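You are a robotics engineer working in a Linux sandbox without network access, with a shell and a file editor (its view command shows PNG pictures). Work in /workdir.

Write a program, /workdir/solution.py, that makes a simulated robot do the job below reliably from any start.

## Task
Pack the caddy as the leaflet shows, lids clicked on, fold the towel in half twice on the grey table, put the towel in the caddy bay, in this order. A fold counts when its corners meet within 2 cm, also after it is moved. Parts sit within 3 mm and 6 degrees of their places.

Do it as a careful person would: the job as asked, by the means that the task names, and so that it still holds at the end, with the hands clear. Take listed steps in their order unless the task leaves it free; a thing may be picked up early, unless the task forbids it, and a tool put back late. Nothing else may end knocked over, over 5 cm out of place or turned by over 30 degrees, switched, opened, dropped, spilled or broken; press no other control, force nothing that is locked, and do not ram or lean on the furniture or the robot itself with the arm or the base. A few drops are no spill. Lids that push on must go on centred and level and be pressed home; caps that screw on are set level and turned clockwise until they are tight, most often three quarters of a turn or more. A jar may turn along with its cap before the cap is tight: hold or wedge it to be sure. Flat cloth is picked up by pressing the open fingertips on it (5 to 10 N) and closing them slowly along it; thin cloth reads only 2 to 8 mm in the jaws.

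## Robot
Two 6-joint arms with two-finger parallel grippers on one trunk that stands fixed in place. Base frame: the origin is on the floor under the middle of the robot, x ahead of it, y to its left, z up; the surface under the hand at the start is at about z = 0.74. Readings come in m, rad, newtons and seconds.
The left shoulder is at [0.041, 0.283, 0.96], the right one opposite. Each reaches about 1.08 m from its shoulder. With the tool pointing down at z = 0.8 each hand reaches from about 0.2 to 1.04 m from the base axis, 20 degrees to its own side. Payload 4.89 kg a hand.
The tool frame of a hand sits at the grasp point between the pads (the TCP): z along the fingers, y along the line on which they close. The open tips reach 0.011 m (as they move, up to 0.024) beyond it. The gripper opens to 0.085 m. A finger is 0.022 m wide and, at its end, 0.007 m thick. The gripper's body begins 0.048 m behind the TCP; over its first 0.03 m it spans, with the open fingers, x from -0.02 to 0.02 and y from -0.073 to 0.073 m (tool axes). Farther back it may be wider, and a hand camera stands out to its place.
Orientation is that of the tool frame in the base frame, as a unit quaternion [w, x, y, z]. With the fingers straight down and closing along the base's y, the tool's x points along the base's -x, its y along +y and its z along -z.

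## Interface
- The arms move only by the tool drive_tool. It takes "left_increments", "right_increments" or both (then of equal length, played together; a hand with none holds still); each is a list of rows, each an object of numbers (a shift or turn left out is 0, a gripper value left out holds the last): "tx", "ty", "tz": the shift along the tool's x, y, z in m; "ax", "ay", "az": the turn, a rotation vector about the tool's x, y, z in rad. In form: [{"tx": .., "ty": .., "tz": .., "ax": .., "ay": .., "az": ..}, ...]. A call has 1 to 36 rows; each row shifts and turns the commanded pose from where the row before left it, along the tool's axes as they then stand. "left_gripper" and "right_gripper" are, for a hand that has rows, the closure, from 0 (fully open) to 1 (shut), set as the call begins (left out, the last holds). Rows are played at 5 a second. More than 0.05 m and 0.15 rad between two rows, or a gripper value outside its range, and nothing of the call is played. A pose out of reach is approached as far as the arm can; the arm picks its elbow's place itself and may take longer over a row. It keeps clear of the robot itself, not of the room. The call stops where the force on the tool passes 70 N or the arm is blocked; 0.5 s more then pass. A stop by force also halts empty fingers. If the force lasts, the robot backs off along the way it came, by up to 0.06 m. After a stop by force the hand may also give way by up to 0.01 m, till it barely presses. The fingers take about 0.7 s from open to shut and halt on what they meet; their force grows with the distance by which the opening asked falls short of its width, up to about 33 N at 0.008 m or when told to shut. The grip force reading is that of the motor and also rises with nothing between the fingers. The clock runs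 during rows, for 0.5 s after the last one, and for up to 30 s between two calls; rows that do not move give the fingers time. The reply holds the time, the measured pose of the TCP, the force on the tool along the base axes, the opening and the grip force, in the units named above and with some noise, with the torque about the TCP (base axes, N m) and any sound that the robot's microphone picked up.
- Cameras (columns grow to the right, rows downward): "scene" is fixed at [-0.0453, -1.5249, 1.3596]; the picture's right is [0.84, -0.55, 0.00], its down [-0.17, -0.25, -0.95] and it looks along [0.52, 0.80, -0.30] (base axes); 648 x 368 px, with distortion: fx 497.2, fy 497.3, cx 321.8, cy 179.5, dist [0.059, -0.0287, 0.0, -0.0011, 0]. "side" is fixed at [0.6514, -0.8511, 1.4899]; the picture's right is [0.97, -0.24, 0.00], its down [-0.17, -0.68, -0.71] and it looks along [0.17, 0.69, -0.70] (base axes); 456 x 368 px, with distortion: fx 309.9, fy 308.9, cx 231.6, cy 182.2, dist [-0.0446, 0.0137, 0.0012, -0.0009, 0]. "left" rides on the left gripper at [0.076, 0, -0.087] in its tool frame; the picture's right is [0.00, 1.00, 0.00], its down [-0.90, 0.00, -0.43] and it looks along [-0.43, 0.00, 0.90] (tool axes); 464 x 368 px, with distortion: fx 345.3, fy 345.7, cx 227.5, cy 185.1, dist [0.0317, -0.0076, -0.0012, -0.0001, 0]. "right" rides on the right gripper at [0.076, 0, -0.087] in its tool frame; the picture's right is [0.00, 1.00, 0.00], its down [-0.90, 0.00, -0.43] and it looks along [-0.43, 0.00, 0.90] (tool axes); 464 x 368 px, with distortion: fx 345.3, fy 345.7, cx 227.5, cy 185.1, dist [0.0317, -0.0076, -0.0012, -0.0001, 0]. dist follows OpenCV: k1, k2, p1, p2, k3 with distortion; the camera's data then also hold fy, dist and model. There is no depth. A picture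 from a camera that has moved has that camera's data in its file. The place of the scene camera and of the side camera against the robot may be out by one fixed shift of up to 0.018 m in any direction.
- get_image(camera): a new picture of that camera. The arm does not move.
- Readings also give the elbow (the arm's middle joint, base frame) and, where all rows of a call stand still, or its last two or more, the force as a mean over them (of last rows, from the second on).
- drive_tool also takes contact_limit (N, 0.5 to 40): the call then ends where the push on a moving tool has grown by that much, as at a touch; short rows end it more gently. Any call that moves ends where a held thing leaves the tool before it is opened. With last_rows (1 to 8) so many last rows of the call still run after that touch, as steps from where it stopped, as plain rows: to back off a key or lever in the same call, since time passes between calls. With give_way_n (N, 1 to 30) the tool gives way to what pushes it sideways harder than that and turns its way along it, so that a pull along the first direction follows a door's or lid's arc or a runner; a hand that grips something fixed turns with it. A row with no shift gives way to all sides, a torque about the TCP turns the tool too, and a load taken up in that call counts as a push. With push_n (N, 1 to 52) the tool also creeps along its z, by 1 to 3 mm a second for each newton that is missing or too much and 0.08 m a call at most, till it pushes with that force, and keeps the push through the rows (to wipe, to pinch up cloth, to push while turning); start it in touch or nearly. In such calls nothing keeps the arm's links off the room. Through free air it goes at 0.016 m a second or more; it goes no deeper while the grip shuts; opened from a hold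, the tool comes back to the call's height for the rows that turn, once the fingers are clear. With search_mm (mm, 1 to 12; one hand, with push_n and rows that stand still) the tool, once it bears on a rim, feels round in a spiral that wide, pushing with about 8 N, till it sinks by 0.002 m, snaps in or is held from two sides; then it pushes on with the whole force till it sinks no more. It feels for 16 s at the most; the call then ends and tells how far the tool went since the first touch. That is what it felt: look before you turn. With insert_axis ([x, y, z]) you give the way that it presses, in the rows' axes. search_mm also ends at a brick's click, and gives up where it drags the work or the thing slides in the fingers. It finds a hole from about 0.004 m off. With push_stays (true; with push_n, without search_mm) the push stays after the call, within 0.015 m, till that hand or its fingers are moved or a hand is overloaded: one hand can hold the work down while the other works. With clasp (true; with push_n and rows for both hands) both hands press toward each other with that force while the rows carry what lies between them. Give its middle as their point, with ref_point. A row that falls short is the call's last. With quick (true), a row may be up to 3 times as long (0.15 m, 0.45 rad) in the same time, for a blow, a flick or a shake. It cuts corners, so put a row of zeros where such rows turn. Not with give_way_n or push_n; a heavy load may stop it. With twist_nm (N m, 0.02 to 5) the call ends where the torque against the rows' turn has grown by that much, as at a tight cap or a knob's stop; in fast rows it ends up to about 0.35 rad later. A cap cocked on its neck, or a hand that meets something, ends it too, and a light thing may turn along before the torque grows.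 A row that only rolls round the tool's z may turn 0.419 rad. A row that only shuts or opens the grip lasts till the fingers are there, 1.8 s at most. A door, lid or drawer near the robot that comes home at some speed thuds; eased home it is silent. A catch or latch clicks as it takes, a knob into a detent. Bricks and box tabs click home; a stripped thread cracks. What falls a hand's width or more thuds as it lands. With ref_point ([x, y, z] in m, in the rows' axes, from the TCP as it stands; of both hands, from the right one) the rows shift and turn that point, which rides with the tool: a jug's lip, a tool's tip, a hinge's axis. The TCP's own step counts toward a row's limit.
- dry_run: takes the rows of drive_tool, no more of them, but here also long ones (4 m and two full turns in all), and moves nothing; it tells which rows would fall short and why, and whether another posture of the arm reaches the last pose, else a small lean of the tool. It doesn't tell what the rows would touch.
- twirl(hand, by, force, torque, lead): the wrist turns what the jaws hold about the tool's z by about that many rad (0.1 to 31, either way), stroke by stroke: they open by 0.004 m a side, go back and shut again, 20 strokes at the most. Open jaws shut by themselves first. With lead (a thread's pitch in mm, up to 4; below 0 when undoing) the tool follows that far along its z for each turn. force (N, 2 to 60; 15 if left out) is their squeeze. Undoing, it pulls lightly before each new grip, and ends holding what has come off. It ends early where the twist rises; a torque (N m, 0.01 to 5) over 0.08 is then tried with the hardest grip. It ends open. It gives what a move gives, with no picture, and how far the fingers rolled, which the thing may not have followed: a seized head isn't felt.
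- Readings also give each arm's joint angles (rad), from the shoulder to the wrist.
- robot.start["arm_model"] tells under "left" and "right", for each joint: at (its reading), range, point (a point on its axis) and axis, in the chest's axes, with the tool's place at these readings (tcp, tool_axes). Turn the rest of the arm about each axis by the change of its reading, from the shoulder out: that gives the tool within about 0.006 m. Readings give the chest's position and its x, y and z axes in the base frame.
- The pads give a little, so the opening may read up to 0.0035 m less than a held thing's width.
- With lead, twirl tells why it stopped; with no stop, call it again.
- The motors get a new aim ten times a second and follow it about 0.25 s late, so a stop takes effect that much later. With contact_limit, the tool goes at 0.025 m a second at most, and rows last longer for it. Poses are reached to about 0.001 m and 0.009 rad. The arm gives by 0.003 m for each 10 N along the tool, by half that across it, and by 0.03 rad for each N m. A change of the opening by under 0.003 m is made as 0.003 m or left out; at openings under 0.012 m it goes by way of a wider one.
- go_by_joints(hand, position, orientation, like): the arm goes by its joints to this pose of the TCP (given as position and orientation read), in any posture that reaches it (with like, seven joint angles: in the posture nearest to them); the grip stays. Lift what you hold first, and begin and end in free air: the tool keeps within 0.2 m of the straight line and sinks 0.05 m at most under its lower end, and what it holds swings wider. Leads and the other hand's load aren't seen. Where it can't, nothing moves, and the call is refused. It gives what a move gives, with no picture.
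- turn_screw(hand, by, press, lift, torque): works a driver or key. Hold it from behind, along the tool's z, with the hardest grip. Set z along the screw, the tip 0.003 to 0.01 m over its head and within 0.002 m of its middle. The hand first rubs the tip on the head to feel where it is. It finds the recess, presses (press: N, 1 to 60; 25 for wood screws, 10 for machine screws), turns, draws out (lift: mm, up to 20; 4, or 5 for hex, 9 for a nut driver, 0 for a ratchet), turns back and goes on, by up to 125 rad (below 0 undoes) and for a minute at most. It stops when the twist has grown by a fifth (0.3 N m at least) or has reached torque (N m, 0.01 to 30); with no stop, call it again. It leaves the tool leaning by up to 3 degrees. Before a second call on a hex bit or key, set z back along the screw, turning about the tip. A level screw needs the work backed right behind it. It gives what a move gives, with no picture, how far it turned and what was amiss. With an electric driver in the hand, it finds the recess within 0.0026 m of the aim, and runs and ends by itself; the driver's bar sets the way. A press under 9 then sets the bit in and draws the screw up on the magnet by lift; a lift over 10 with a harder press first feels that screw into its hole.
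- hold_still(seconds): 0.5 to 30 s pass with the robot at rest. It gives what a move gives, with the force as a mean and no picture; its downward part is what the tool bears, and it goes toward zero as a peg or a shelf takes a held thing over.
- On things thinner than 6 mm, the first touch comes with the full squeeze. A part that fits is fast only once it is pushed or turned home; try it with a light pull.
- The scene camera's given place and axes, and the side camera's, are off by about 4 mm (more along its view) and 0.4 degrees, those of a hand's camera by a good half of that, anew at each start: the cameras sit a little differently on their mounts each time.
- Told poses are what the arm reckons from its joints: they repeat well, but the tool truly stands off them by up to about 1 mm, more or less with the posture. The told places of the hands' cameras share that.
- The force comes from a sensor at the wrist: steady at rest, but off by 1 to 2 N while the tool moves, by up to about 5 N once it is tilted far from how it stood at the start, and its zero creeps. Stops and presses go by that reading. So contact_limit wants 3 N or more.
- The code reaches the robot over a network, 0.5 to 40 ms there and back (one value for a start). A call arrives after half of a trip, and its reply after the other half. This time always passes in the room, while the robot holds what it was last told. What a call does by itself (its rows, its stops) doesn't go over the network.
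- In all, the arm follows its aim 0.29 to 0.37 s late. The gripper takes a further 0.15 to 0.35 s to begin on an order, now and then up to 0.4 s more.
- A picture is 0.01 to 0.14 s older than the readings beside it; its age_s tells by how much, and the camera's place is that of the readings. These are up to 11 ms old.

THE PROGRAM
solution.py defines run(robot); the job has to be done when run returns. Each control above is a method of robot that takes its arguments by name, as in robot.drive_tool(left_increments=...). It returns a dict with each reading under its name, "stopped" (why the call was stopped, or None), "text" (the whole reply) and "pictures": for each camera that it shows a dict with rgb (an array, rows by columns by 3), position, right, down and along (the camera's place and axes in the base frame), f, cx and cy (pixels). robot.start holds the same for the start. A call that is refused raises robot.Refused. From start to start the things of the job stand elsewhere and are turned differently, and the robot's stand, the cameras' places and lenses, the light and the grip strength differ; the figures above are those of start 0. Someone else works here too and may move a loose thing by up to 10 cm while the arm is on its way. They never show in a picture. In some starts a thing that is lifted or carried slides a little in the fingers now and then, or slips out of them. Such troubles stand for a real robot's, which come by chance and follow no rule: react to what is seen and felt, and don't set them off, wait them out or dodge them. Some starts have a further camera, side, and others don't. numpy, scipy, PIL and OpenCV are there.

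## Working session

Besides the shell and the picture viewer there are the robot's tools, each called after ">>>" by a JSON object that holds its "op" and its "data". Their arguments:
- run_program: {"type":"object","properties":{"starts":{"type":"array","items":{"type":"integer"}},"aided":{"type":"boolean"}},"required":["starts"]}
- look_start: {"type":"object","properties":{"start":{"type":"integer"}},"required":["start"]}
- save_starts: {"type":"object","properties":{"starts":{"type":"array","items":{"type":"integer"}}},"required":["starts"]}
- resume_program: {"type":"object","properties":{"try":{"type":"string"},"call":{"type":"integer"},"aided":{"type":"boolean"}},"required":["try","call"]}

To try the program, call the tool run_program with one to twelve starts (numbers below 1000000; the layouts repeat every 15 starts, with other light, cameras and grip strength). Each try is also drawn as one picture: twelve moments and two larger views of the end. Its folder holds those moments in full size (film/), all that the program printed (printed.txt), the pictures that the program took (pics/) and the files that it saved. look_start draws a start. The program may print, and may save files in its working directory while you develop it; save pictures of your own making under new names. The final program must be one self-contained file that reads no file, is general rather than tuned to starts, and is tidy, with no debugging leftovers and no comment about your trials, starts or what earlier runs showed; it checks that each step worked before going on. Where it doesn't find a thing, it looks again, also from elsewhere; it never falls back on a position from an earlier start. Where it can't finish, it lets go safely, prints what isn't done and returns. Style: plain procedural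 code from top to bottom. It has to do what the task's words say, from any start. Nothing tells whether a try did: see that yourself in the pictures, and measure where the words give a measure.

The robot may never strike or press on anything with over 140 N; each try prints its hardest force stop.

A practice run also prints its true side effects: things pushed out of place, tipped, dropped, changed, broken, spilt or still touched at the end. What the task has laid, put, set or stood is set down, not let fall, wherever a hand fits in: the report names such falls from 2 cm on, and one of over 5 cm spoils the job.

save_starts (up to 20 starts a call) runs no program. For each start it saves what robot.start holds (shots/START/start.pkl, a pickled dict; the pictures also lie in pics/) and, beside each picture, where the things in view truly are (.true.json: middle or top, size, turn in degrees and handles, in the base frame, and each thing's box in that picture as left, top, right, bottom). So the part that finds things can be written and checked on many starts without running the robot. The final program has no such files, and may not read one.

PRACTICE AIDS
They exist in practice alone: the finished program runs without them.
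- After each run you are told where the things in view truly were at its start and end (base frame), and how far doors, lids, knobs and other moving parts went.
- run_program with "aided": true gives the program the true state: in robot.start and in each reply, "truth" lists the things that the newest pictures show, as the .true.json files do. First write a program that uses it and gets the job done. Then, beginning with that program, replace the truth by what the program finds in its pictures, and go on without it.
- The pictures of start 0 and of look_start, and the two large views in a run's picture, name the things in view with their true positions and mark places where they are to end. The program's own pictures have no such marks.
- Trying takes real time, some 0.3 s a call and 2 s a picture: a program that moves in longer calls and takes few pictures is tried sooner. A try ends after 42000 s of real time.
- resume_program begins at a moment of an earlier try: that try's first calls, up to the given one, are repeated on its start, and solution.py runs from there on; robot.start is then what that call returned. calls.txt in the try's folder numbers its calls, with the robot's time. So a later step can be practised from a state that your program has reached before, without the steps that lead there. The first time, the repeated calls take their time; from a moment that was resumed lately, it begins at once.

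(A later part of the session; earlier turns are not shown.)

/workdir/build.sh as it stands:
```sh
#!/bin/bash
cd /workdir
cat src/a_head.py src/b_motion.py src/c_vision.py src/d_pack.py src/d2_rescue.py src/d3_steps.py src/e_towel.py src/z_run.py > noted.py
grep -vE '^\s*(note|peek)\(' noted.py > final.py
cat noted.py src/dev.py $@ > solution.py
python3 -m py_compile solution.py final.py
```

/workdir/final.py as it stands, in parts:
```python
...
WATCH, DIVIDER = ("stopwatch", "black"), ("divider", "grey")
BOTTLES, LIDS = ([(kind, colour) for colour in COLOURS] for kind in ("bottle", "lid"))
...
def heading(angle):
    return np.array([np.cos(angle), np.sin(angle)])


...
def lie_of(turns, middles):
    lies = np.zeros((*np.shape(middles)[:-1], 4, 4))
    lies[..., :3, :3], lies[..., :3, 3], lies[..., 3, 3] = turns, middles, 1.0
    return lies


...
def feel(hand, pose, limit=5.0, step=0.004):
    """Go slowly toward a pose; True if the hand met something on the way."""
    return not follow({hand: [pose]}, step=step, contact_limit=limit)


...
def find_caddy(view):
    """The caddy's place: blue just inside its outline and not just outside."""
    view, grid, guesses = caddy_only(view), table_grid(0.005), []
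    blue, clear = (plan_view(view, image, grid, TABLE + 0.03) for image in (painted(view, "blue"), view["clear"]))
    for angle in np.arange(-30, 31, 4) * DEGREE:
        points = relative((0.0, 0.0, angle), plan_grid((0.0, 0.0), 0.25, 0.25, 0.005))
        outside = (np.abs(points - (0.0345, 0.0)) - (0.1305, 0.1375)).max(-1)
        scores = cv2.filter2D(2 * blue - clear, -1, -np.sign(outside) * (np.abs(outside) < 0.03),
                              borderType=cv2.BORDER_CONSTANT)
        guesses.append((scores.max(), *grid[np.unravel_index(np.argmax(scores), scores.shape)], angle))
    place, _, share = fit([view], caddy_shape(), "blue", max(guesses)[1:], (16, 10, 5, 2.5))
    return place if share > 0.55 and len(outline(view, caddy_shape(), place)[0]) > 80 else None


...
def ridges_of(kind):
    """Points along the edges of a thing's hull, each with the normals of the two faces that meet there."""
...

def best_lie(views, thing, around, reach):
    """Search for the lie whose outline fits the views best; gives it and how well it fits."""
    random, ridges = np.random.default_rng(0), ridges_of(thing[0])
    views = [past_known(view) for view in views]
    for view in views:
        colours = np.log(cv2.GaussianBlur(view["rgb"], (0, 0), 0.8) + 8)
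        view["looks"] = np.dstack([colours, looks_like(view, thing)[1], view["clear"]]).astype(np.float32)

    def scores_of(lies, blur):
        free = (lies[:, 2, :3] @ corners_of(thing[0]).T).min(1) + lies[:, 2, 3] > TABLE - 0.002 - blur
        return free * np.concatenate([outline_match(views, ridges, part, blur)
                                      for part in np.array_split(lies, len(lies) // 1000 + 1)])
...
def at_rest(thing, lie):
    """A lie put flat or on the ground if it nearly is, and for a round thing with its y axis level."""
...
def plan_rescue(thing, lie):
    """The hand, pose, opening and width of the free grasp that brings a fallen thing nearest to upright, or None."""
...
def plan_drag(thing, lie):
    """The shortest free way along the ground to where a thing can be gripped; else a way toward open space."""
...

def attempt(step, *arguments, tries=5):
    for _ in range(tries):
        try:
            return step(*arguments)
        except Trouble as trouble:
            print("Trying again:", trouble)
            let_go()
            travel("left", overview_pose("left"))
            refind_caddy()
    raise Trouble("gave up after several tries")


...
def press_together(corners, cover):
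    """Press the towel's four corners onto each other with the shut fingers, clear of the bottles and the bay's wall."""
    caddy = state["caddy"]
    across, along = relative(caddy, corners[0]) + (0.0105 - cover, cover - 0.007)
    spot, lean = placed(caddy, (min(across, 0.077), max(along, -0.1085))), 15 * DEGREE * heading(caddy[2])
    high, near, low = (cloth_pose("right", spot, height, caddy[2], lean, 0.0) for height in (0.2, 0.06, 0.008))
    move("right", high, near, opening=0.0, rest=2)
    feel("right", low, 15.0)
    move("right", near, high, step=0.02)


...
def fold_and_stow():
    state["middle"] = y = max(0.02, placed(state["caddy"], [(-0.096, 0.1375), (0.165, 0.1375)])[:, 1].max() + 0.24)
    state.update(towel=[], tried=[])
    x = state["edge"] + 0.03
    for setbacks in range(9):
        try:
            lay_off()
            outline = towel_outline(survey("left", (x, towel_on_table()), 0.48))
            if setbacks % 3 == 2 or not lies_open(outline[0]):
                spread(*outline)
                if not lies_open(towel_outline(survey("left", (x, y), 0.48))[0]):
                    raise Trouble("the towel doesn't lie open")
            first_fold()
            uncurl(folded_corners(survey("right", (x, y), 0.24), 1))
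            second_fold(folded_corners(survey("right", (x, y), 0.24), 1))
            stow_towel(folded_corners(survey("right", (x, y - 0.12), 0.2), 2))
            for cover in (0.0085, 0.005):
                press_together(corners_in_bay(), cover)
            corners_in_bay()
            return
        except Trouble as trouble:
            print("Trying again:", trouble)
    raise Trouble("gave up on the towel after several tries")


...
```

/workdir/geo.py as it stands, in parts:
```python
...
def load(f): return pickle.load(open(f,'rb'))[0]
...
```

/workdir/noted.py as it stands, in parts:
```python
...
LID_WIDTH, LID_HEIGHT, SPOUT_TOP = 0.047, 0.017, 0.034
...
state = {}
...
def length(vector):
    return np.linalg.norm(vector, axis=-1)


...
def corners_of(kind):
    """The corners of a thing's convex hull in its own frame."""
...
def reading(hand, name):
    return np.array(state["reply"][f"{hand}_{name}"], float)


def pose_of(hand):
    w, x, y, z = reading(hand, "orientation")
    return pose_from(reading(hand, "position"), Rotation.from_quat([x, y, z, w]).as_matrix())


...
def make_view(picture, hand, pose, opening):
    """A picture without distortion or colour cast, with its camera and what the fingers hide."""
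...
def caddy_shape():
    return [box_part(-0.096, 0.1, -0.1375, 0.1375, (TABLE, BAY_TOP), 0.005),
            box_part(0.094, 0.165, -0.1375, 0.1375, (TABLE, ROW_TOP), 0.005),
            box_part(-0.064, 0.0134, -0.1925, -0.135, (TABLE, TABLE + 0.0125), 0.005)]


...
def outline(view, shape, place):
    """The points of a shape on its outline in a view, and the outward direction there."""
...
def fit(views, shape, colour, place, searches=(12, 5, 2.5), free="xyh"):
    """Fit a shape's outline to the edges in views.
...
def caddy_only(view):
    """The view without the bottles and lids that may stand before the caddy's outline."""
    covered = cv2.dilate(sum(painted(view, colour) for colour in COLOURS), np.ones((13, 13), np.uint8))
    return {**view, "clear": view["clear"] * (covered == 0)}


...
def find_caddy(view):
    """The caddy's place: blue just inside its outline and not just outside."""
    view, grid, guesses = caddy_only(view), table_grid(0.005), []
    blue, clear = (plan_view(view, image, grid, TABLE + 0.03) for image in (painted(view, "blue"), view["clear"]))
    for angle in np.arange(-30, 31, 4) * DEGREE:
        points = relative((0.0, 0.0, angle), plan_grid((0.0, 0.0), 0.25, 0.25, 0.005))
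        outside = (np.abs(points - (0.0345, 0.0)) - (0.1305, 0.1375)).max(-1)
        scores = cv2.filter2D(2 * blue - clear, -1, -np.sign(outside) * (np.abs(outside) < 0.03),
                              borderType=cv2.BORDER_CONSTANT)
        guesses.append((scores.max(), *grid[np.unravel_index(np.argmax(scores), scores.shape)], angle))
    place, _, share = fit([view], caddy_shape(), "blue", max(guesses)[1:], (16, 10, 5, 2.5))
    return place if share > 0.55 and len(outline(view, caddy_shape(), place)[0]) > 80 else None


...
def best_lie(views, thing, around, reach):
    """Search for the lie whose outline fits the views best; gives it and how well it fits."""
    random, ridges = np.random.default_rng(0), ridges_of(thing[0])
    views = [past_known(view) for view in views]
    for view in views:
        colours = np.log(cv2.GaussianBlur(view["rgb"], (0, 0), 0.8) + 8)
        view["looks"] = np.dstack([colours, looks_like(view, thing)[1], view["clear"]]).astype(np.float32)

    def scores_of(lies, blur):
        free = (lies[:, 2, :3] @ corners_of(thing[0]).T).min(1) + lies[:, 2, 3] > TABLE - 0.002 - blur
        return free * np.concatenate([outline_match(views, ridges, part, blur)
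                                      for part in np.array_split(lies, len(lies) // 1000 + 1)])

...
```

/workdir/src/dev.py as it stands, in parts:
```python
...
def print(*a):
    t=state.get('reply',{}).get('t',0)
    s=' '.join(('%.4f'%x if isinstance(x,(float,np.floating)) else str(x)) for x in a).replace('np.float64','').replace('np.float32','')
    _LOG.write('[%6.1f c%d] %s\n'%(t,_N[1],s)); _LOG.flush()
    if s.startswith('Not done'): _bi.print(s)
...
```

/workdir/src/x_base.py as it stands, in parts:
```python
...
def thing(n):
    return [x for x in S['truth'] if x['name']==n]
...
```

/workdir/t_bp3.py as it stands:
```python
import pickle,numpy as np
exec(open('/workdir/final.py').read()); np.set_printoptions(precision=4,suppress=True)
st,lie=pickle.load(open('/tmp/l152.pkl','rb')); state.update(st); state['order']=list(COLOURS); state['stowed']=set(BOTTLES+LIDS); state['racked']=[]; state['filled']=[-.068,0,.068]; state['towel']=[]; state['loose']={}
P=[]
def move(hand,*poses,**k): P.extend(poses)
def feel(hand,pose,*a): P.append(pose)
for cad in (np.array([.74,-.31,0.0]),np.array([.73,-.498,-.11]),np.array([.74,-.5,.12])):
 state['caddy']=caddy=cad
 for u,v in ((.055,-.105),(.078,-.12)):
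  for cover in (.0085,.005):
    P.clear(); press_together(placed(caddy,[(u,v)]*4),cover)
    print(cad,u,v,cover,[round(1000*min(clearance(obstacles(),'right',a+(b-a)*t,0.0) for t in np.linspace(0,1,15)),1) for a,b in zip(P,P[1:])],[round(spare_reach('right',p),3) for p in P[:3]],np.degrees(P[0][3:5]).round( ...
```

View /workdir/v/fc.png

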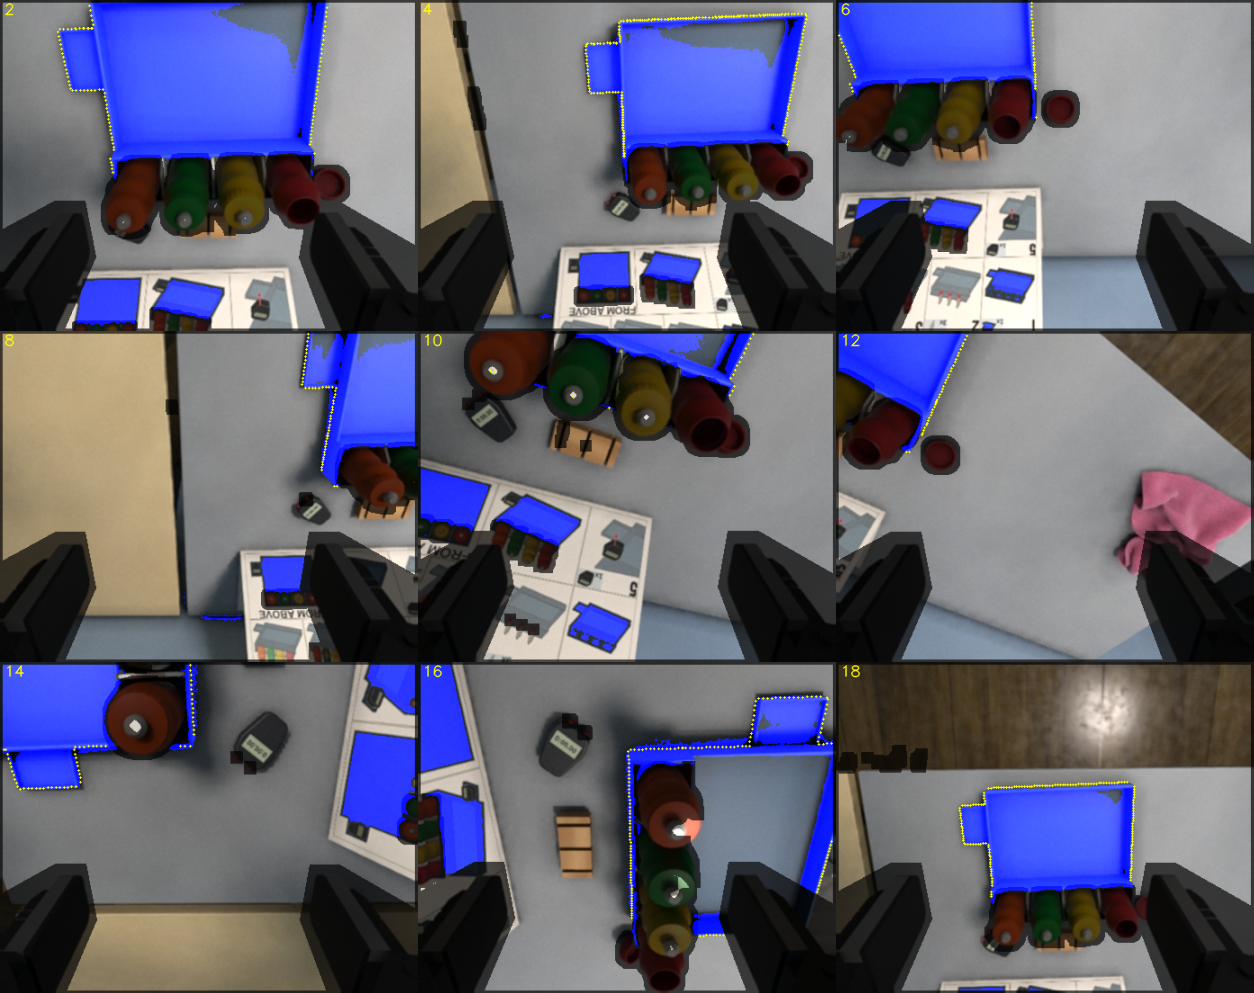

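```bash
cd /workdir && python3 - <<'E'
p='src/c_vision.py'; s=open(p).read()
old='''    place, _, share = fit([view], caddy_shape(), "blue", max(guesses)[1:], (16, 10, 5, 2.5))
    return place if share > 0.55 and len(outline(view, caddy_shape(), place)[0]) > 80 else None
'''
new='''    for guess, needed in ((max(guesses)[1:], 0.55), (state.get("caddy"), 0.78)):
        if guess is not None:
            place, _, share = fit([view], caddy_shape(), "blue", guess, (16, 10, 5, 2.5))
            if share > needed and len(outline(view, caddy_shape(), place)[0]) > 80:
                return place
    return None
'''
assert old in s; s=s.replace(old,new); open(p,'w').write(s)
E
./build.sh; cat > t_fc2.py <<'E'
import pickle,glob,re,sys,numpy as np
from multiprocessing import Pool
exec(open('/workdir/noted.py').read()); np.set_printoptions(precision=3,suppress=True,linewidth=200)
note=lambda *a:None
cases=[]
for f in sorted(glob.glob('runs/0[1-4]*/log.txt')):
    if int(f[5:8])<19: continue
    L=re.findall(r"c(\d+)\] find_caddy -> (None|\[.*\])",open(f,errors='ignore').read())
    for i,(n,r) in enumerate(L):
        if r=='None' and int(n)>(0 if '047' in f else 14):
            nxt=[x for _,x in L[i:] if x!='None']; g=glob.glob(f[:-7]+'%03d_right*.pkl'%int(n))
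            if g and nxt: cases.append((g[0],np.array([float(x) for x in nxt[0].strip('[]').split()])))
def one(c):
    f,true=c
    pic,truth,rep,st=pickle.load(open(f,'rb')); state.clear(); state.update(st,reply=rep)
    if 'caddy' not in st: return ''
    v=caddy_only(make_view(pic,'right',pose_of('right'),float(reading('right','opening'))))
    def second(g):
        p,_,s=fit([v],caddy_shape(),'blue',g,(16,10,5,2.5)); return p,s,len(outline(v,caddy_shape(),p)[0])
    p,s,n=second(st['caddy']); worst=0
    for d in ((.02,0,0),(-.02,0,0),(.035,0,0),(-.035,0,0),(.06,0,0),(-.06,0,0),(-.09,0,0),(0,.03,0),(0,-.03,0),(.03,.03,.05)):
        q,sq,nq=second(true+d)
        if nq>80 and length((q-true)[:2])>.006: worst=max(worst,sq)
    return '%s known-true %s | %s err %s share %.2f n %d | best wrong share %.2f'%(f[5:24],(st['caddy']-true),'ACCEPT' if s>.78 and n>80 else '-',(p-true),s,n,worst)
print(len(cases))
with Pool(6) as P:
    for r in P.map(one,cases): 
        if r: print(r)
E
time python3 t_fc2.py
```

```text
45
019_start72/280_rig known-true [ 0.     0.    -0.002] | ACCEPT err [ 0.     0.    -0.001] share 0.97 n 122 | best wrong share 0.51
019_start78/214_rig known-true [-0.    -0.    -0.002] | ACCEPT err [ 0. -0. -0.] share 1.00 n 117 | best wrong share 0.53
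019_start78/370_rig known-true [-0.    -0.    -0.001] | ACCEPT err [ 0.    -0.    -0.001] share 0.99 n 117 | best wrong share 0.55
019_start78/400_rig known-true [0.    0.    0.001] | ACCEPT err [ 0. -0. -0.] share 0.96 n 111 | best wrong share 0.52
019_start78/479_rig known-true [ 0.004  0.016 -0.037] | ACCEPT err [ 0.    -0.    -0.001] share 0.97 n 109 | best wrong share 0.51
019_start80/314_rig known-true [-0.     0.    -0.002] | ACCEPT err [-0.     0.    -0.001] share 0.99 n 143 | best wrong share 0.48
019_start80/316_rig known-true [-0.     0.    -0.002] | ACCEPT err [ 0.    -0.    -0.001] share 0.95 n 225 | best wrong share 0.38
019_start80/318_rig known-true [-0.     0.    -0.002] | ACCEPT err [-0.001  0.001 -0.003] share 0.96 n 94 | best wrong share 0.57
019_start80/320_rig known-true [-0.     0.    -0.002] | - err [-0.     0.001 -0.001] share 0.83 n 69 | best wrong share 0.34
019_start80/322_rig known-true [-0.     0.    -0.002] | - err [-0.001  0.    -0.001] share 0.98 n 57 | best wrong share 0.27
019_start80/324_rig known-true [-0.     0.    -0.002] | - err [-0.001 -0.001 -0.   ] share 0.94 n 62 | best wrong share 0.00
019_start80/326_rig known-true [-0.     0.    -0.002] | - err [ 0.    -0.    -0.002] share 0.74 n 72 | best wrong share 0.19
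019_start80/403_rig known-true [ 0.    -0.     0.001] | ACCEPT err [ 0.    -0.    -0.001] share 0.99 n 144 | best wrong share 0.47
019_start80/405_rig known-true [ 0.    -0.     0.001] | ACCEPT err [ 0.001 -0.    -0.001] share 0.93 n 225 | best wrong share 0.37
019_start80/407_rig known-true [ 0.    -0.     0.001] | ACCEPT err [-0.     0.    -0.001] share 0.96 n 92 | best wrong share 0.44
019_start80/409_rig known-true [ 0.    -0.     0.001] | - err [ 0.     0.001 -0.   ] share 0.87 n 68 | best wrong share 0.31
019_start80/411_rig known-true [ 0.    -0.     0.001] | - err [-0.    -0.     0.001] share 0.98 n 56 | best wrong share 0.26
019_start80/413_rig known-true [ 0.    -0.     0.001] | - err [ 0.    -0.002  0.005] share 0.97 n 62 | best wrong share 0.00
019_start80/415_rig known-true [ 0.    -0.     0.001] | - err [ 0.001 -0.001 -0.   ] share 0.79 n 70 | best wrong share 0.20
019_start82/167_rig known-true [ 0. -0. -0.] | ACCEPT err [-0.  0. -0.] share 0.98 n 104 | best wrong share 0.58
019_start82/245_rig known-true [-0.001  0.     0.   ] | ACCEPT err [-0.001  0.     0.001] share 1.00 n 103 | best wrong share 0.62
019_start82/318_rig known-true [ 0.002  0.014 -0.026] | ACCEPT err [-0.001 -0.     0.001] share 0.98 n 102 | best wrong share 0.44
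019_start82/431_rig known-true [-0.001  0.    -0.   ] | ACCEPT err [-0.001  0.001 -0.   ] share 1.00 n 105 | best wrong share 0.39
022_start102/312_ri known-true [ 0.    -0.    -0.002] | ACCEPT err [ 0.     0.    -0.001] share 0.94 n 121 | best wrong share 0.47
022_start104/305_ri known-true [ 0.     0.    -0.001] | ACCEPT err [ 0.     0.    -0.002] share 0.99 n 104 | best wrong share 0.57
022_start96/153_rig known-true [-0.001 -0.002  0.002] | ACCEPT err [-0.001 -0.001  0.   ] share 0.95 n 142 | best wrong share 0.33
022_start96/155_rig known-true [-0.001 -0.002  0.002] | ACCEPT err [-0.003 -0.001  0.001] share 0.89 n 258 | best wrong share 0.53
022_start96/157_rig known-true [-0.001 -0.002  0.002] | - err [ 0.    -0.002 -0.   ] share 0.94 n 70 | best wrong share 0.64
022_start96/159_rig known-true [-0.001 -0.002  0.002] | - err [-0.003 -0.    -0.001] share 0.56 n 72 | best wrong share 0.12
022_start96/161_rig known-true [-0.001 -0.002  0.002] | - err [-0.001 -0.002  0.002] share 0.98 n 43 | best wrong share 0.28
022_start96/163_rig known-true [-0.001 -0.002  0.002] | - err [ 0.001 -0.002  0.   ] share 0.93 n 60 | best wrong share 0.00
022_start96/165_rig known-true [-0.001 -0.002  0.002] | - err [-0.001 -0.002 -0.006] share 0.67 n 79 | best wrong share 0.25
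022_start96/167_rig known-true [-0.001 -0.002  0.002] | - err [-0.001 -0.002 -0.003] share 0.44 n 172 | best wrong share 0.17
024_start108/332_ri known-true [-0.     0.    -0.001] | ACCEPT err [-0.    -0.    -0.001] share 0.96 n 106 | best wrong share 0.56
024_start113/318_ri known-true [-0.  0. -0.] | ACCEPT err [ 0.     0.    -0.001] share 0.92 n 125 | best wrong share 0.68
024_start118/402_ri known-true [ 0.    -0.    -0.001] | ACCEPT err [ 0.     0.    -0.002] share 0.97 n 105 | best wrong share 0.57
024_start118/440_ri known-true [ 0.     0.    -0.002] | ACCEPT err [-0.    -0.    -0.001] share 0.90 n 101 | best wrong share 0.60
047_start164/002_ri known-true [-0.002 -0.     0.002] | ACCEPT err [-0.002 -0.     0.001] share 0.97 n 105 | best wrong share 0.60
047_start164/004_ri known-true [-0.002 -0.     0.002] | ACCEPT err [-0.003 -0.001  0.002] share 0.78 n 248 | best wrong share 0.43
047_start164/006_ri known-true [-0.002 -0.     0.002] | - err [-0.002 -0.001  0.   ] share 0.93 n 44 | best wrong share 0.75
047_start164/008_ri known-true [-0.002 -0.     0.002] | - err [-0.003  0.001  0.001] share 0.50 n 56 | best wrong share 0.15
047_start164/010_ri known-true [-0.002 -0.     0.002] | - err [-0.002 -0.001  0.005] share 0.71 n 16 | best wrong share 0.00
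047_start164/012_ri known-true [-0.002 -0.     0.002] | - err [-0.001 -0.001  0.003] share 0.82 n 39 | best wrong share 0.00
047_start164/014_ri known-true [-0.002 -0.     0.002] | - err [-0.004 -0.001  0.007] share 0.47 n 61 | best wrong share 0.00
047_start164/016_ri known-true [-0.002 -0.     0.002] | - err [-0.003 -0.     0.004] share 0.39 n 145 | best wrong share 0.09
real	0m10.110s
user	0m18.917s
sys	0m0.354s
```

```bash
cd /workdir && sed -i 's/(state.get("caddy"), 0.78)/(state.get("caddy"), 0.83)/' src/c_vision.py && ./build.sh && cat > t_sp.py <<'E'
import pickle,glob,re,sys,numpy as np
from multiprocessing import Pool
src=open('/workdir/noted.py').read()
old="        free = (lies[:, 2, :3] @ corners_of(thing[0]).T).min(1)"
assert old in src
src=src.replace(old,"        free = (lies[:, 2, :3] @ SOLID[0].T).min(1)").replace("np.random.default_rng(0), ridges_of","np.random.default_rng(SEED[0]), ridges_of")
exec(src); np.set_printoptions(precision=3,suppress=True,linewidth=200)
note=lambda *a:None; SOLID=[0]; SEED=[0]
c=corners_of('lid'); sp=np.vstack([c,c[:16]*(0.22,0.22,0)+(0,0,SPOUT_TOP-LID_HEIGHT/2)])
cases=[]
for f in sorted(glob.glob('runs/0[1-4]*/log.txt')):
    for n,col,p in re.findall(r"c(\d+)\] lie \('lid', '(\w+)'\) 0.[5-9]\d+ \[([^\]]*)\]",open(f,errors='ignore').read()):
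        g=[glob.glob(f[:-7]+'%03d_right*.pkl'%(int(n)-k)) for k in (8,6,4,2,0)]
        if all(g): cases.append(([x[0] for x in g],col,np.array([float(x) for x in p.split()])))
def one(cs):
    fs,col,p=cs; views=[]
    for f in fs:
        pic,truth,rep,st=pickle.load(open(f,'rb')); state.clear(); state.update(st,reply=rep)
        views.append(make_view(pic,'right',pose_of('right'),float(reading('right','opening'))))
    o=fs[-1][5:24]
    for solid in (c,sp):
        SOLID[0]=solid; o+=' |'
        for SEED[0] in (0,1,2):
            lie,s=best_lie(views,('lid',col),p,.12); o+=' %4.0f/%.2f'%(np.degrees(np.arccos(lie[2,2])),s)
    return o
with Pool(6) as P:
    for r in P.map(one,cases,1): print(r)
E
time OMP_NUM_THREADS=1 python3 t_sp.py; nproc
```

```text
2multiprocessing.pool.RemoteTraceback: 
"""
Traceback (most recent call last):
  File "/workdir/t_sp.py", line 24, in one
    lie,s=best_lie(views,('lid',col),p,.12); o+=' %4.0f/%.2f'%(np.degrees(np.arccos(lie[2,2])),s)
          ~~~~~~~~^^^^^^^^^^^^^^^^^^^^^^^^^
  File "<string>", line 1600, in best_lie
  File "<string>", line 1552, in likely_middles
  File "<string>", line 573, in under_leaflet
KeyError: 'leaflet'
"""

The above exception was the direct cause of the following exception:

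Traceback (most recent call last):
  File "/workdir/t_sp.py", line 27, in <module>
    for r in P.map(one,cases,1): print(r)
             ~~~~~^^^^^^^^^^^^^
KeyError: 'leaflet'

real	1m24.281s
user	2m17.872s
sys	0m1.147s
```

```bash
cd /workdir && sed -i "s/state.update(st,reply=rep)$/state.update(st,reply=rep); state.setdefault('leaflet',np.array([1.08,state['rack'][1]-.07,0])); state.setdefault('filled',[-.068,0,.068])/; s/in (0,1,2):/in (0,1):/; s/Pool(6)/Pool(2)/; s/P.map(one,cases,1)/P.imap(one,cases,1)/" t_sp.py && time OMP_NUM_THREADS=1 python3 t_sp.py
```

```text
019_start72/292_rig |    1/0.94    5/0.94 |    3/0.94    4/0.94
019_start75/364_rig |  137/0.94  138/0.93 |  137/0.93  138/0.93
019_start75/383_rig |    4/0.98    4/0.98 |    4/0.98    4/0.98
019_start78/226_rig |    6/0.94    3/0.95 |    6/0.93    5/0.94
019_start79/289_rig |   24/0.89   23/0.90 |   20/0.90   17/0.90
019_start82/179_rig |    7/0.92    2/0.91 |    6/0.92    7/0.91
019_start82/189_rig |    4/0.95    3/0.94 |    1/0.94    5/0.94
019_start82/275_rig |  138/0.94  137/0.93 |  137/0.93  139/0.93
019_start82/297_rig |    1/0.97    1/0.97 |    2/0.98    2/0.98
022_start104/317_ri |    9/0.96    6/0.96 |    8/0.96    5/0.96
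024_start113/227_ri |    1/0.88    2/0.88 |    2/0.88    1/0.89
024_start113/237_ri |    3/0.90    2/0.90 |    3/0.90    3/0.90
047_start164/030_ri |  158/0.86  164/0.86 |  139/0.87  144/0.87
047_start164/051_ri |  139/0.93  137/0.92 |  137/0.92  137/0.92
047_start164/074_ri |    4/0.98    3/0.98 |    3/0.98    3/0.98
real	2m17.345s
user	3m43.846s
sys	0m1.065s
```

```bash
cd /workdir && python3 - <<'E'
def sub(p,old,new):
    s=open(p).read(); assert s.count(old)==1,(p,old); open(p,'w').write(s.replace(old,new))
p='src/d2_rescue.py'
sub(p,'''def best_lie(views''','''def outermost(kind):
    """The points on which a thing may rest: the corners of its hull, and for a lid also the end of its spout."""
    spout = [(*(0.005 * heading(k * np.pi / 8)), SPOUT_TOP - LID_HEIGHT / 2) for k in range(16)]
    return np.vstack([corners_of(kind), spout]) if kind == "lid" else corners_of(kind)


def best_lie(views''')
sub(p,"    random, ridges = np.random.default_rng(0), ridges_of(thing[0])\n","    random, ridges, solid = np.random.default_rng(0), ridges_of(thing[0]), outermost(thing[0])\n")
sub(p,"free = (lies[:, 2, :3] @ corners_of(thing[0]).T).min(1)","free = (lies[:, 2, :3] @ solid.T).min(1)")
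sub('src/d3_steps.py',"tries=5):","tries=7):")
sub('src/c_vision.py','''    """The caddy's place: blue just inside its outline and not just outside."""''','''    """The caddy's place: blue just inside its outline and not just outside; else a close fit near its last place."""''')
p='src/e_towel.py'
sub(p,"for height in (0.2, 0.06, 0.008))","for height in (0.2, 0.06, 0.004))")
sub(p,'feel("right", low, 15.0)','feel("right", low, 20.0)')
sub(p,"for cover in (0.0085, 0.005):","for cover in (0.009, 0.006):")
sub(p,"max(along, -0.1085)","max(along, -0.107)")
E
./build.sh; python3 lint.py; sed -i 's/for cover in (.0085,.005)/for cover in (.009,.006)/' t_bp3.py; python3 t_bp3.py | sed 's/np.float64//g' | head -4
cat > t_chk.py <<'E'
import pickle,glob,numpy as np
exec(open('/workdir/final.py').read()); np.set_printoptions(precision=3,suppress=True,linewidth=200)
def load(f):
    pic,truth,rep,st=pickle.load(open(f,'rb')); state.clear(); state.update(st,reply=rep)
    return make_view(pic,'right',pose_of('right'),float(reading('right','opening')))
v=load(glob.glob('runs/047_start164/002_right*.pkl')[0]); print(find_caddy(v)); state.pop('caddy'); print(find_caddy(v))
views=[load(glob.glob('runs/047_start164/%03d_right*.pkl'%n)[0]) for n in (22,24,26,28,30)]
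lie,s=best_lie(views,LIDS[0],np.array([.88,-.12,.76]),.12); lie=at_rest(LIDS[0],lie); print(s,lie[:3,2],plan_rescue(LIDS[0],lie))
print([outermost(k).shape for k in ('lid','bottle','divider','stopwatch')])
st,lie=pickle.load(open('/tmp/l152.pkl','rb')); state.clear(); state.update(st); print(plan_rescue(DIVIDER,lie),plan_drag(DIVIDER,lie))
E
python3 t_chk.py
cat > t_old.py <<'E'
# do earlier successful rescue cases still get a plan?
import re,glob,pickle,numpy as np
exec(open('/workdir/final.py').read()); np.set_printoptions(precision=3,suppress=True,linewidth=200)
new=grasps_on; G={}; exec(open('/workdir/final_046.py').read(),G); G['state']=state
n=same=0
for f in sorted(glob.glob('runs/0[1-4]*/log.txt')):
    for c,k,col,p,a,b in re.findall(r"c(\d+)\] lie \('(\w+)', '(\w+)'\) 0.[6-9]\d+ \[([^\]]*)\] axes \[([^\]]*)\] \[([^\]]*)\]\n[^\n]*seize",open(f,errors='ignore').read()):
        g=glob.glob(f[:-7]+'%03d_right*.pkl'%int(c))
        if not g: continue
        pic,truth,rep,st=pickle.load(open(g[0],'rb')); state.clear(); state.update(st,reply=rep); state.setdefault('leaflet',np.array([1.08,state['rack'][1]-.07,0])); state.setdefault('filled',[]); state['failed']=[]
        p,z,y=(np.array(x.split(),float) for x in (p,a,b)); R=Rotation.from_matrix(np.array([np.cross(y,z),y,z]).T).as_matrix()
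        lie=at_rest((k,col),lie_of(R,p)); A,B=plan_rescue((k,col),lie),G['plan_rescue']((k,col),lie); n+=1
        if (A is None)==(B is None) and (A is None or length(A[1]-B[1])<.004): same+=1
        else: print(f[5:-8],c,k,'new',A,'old',B)
print(n,same)
E
timeout 200 python3 t_old.py
```

```text
unused top ['run'] dups []
within_reach shadows {'inward'}
on_level shadows {'sight'}
towel_corners shadows {'spread'}
ledge shadows {'inward'}
overhanging_corners shadows {'outline'}
fold_and_stow shadows {'outline'}
blank [] long [] tail 'uble):\n                step()\n'
[ 0.74 -0.31  0.  ] 0.055 -0.105 0.009 [(25.9), (5.2), (5.2), (25.9)] [(0.221), (0.255), (0.259)] [15.  0.]
[ 0.74 -0.31  0.  ] 0.055 -0.105 0.006 [(23.0), (5.0), (5.0), (23.0)] [(0.218), (0.252), (0.256)] [15.  0.]
[ 0.74 -0.31  0.  ] 0.078 -0.12 0.009 [(6.4), (4.0), (4.0), (6.4)] [(0.201), (0.234), (0.239)] [15.  0.]
[ 0.74 -0.31  0.  ] 0.078 -0.12 0.006 [(6.4), (4.0), (4.0), (6.4)] [(0.201), (0.234), (0.239)] [15.  0.]
[ 0.722 -0.309  0.037]
None
0.8665666467706652 [-0.085 -0.102 -0.991] ('right', array([ 0.871, -0.116,  0.775,  0.691, -0.507, -0.459]), 0.061, 0.047)
[(48, 3), (48, 3), (12, 3), (20, 3)]
None [-0.031  0.026  0.   ]
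047_start164 30 lid new ('right', array([ 0.877, -0.118,  0.765,  0.458, -0.568, -0.893]), 0.061, 0.047) old ('left', array([ 0.882, -0.112,  0.769,  0.011, -0.78 , -2.031]), 0.061, 0.047)
047_start164 51 lid new ('left', array([ 0.764, -0.103,  0.773, -0.583, -0.86 ,  0.459]), 0.061, 0.047) old ('left', array([ 0.759, -0.108,  0.771, -0.253, -0.704, -2.592]), 0.061, 0.047)
8 6
```

```bash
cd /workdir && python3 - <<'E'
s=open('t_sp.py').read()
s=s.replace('''old="        free = (lies[:, 2, :3] @ corners_of(thing[0]).T).min(1)"''','''old="        free = (lies[:, 2, :3] @ solid.T).min(1)"''')
s=s.replace('np.random.default_rng(0), ridges_of","np.random.default_rng(SEED[0]), ridges_of','np.random.default_rng(0), ridges_of","np.random.default_rng(SEED[0]), ridges_of')
s=s.replace("for solid in (c,sp):","for solid in (outermost('lid'),np.vstack([c,(0,0,.031)])):").replace("in (0,1):","in range(5 if '047_start164/030' in fs[-1] else 2):")
s=s.replace("with Pool","cases=[x for x in cases if x[2][2]>.7535]\nwith Pool")
open('t_sp2.py','w').write(s)
E
time OMP_NUM_THREADS=1 python3 t_sp2.py
```

```text
019_start75/364_rig |  137/0.93  138/0.93 |  137/0.93  138/0.93
019_start79/289_rig |   17/0.90   17/0.90 |   22/0.90   21/0.90
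019_start82/275_rig |  138/0.93  139/0.93 |  139/0.94  137/0.93
047_start164/030_ri |  172/0.87  145/0.86  161/0.86  139/0.90  162/0.86 |  140/0.88  137/0.90  135/0.90  142/0.88  137/0.91
047_start164/051_ri |  137/0.92  137/0.92 |  139/0.93  137/0.92
real	1m2.929s
user	1m35.306s
sys	0m0.425s
```

```bash
cd /workdir && python3 - <<'E'
p='src/d2_rescue.py'; s=open(p).read()
old=s[s.index('def outermost'):s.index('def best_lie')]
new='''def outermost(kind):
    """The points on which a thing may rest: the corners of its hull, and for a lid its spout, drawn out to a point."""
    return np.vstack([corners_of(kind), (0.0, 0.0, 0.031)]) if kind == "lid" else corners_of(kind)


'''
open(p,'w').write(s.replace(old,new))
E
./build.sh; python3 lint.py | tail -1; python3 t_chk.py; cp final.py solution.py; cp final.py final_048.py; rm -rf src_bak_048; cp -r src src_bak_048; md5sum solution.py; diff final_046.py final_048.py
```

```text
blank [] long [] tail 'uble):\n                step()\n'
[ 0.722 -0.309  0.037]
None
0.8825884682182471 [ 0.618 -0.153 -0.771] ('left', array([ 0.878, -0.115,  0.777,  0.258, -0.538, -2.497]), 0.061, 0.047)
[(33, 3), (48, 3), (12, 3), (20, 3)]
None [-0.031  0.026  0.   ]
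fd1e80bbbb6e83d982c47008ac5edc4b  solution.py
623c623
<     """The caddy's place: blue just inside its outline and not just outside."""
---
>     """The caddy's place: blue just inside its outline and not just outside; else a close fit near its last place."""
632,633c632,637
<     place, _, share = fit([view], caddy_shape(), "blue", max(guesses)[1:], (16, 10, 5, 2.5))
<     return place if share > 0.55 and len(outline(view, caddy_shape(), place)[0]) > 80 else None
---
>     for guess, needed in ((max(guesses)[1:], 0.55), (state.get("caddy"), 0.83)):
>         if guess is not None:
>             place, _, share = fit([view], caddy_shape(), "blue", guess, (16, 10, 5, 2.5))
>             if share > needed and len(outline(view, caddy_shape(), place)[0]) > 80:
>                 return place
>     return None
1567a1572,1576
> def outermost(kind):
>     """The points on which a thing may rest: the corners of its hull, and for a lid its spout, drawn out to a point."""
>     return np.vstack([corners_of(kind), (0.0, 0.0, 0.031)]) if kind == "lid" else corners_of(kind)
> 
> 
1570c1579
<     random, ridges = np.random.default_rng(0), ridges_of(thing[0])
---
>     random, ridges, solid = np.random.default_rng(0), ridges_of(thing[0]), outermost(thing[0])
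1577c1586
<         free = (lies[:, 2, :3] @ corners_of(thing[0]).T).min(1) + lies[:, 2, 3] > TABLE - 0.002 - blur
---
>         free = (lies[:, 2, :3] @ solid.T).min(1) + lies[:, 2, 3] > TABLE - 0.002 - blur
1679c1688,1689
<                 sunk = 0.0035 - off_table(points[-8:] - (0, 0, ground(pose) - TABLE)).min()
---
>                 tips = np.vstack([points[-8:], pose[:3] + hand_balls(opening)[-8:, :3] @ axes.T - (0.0, 0.0, 0.002)])
>                 sunk = 0.0035 - off_table(tips - (0.0, 0.0, ground(pose) - TABLE)).min()
1866c1876
< def attempt(step, *arguments, tries=5):
---
> def attempt(step, *arguments, tries=7):
2346,2347c2356,2357
<     spot, lean = placed(caddy, (min(across, 0.077), max(along, -0.1085))), 15 * DEGREE * heading(caddy[2])
<     high, near, low = (cloth_pose("right", spot, height, caddy[2], lean, 0.0) for height in (0.2, 0.06, 0.008))
---
>     spot, lean = placed(caddy, (min(across, 0.077), max(along, -0.107))), 15 * DEGREE * heading(caddy[2])
>     high, near, low = (cloth_pose("right", spot, height, caddy[2], lean, 0.0) for height in (0.2, 0.06, 0.004))
2349c2359
<     feel("right", low, 15.0)
---
>     feel("right", low, 20.0)
2384c2394
<             for cover in (0.0085, 0.005):
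---
>             for cover in (0.009, 0.006):
```

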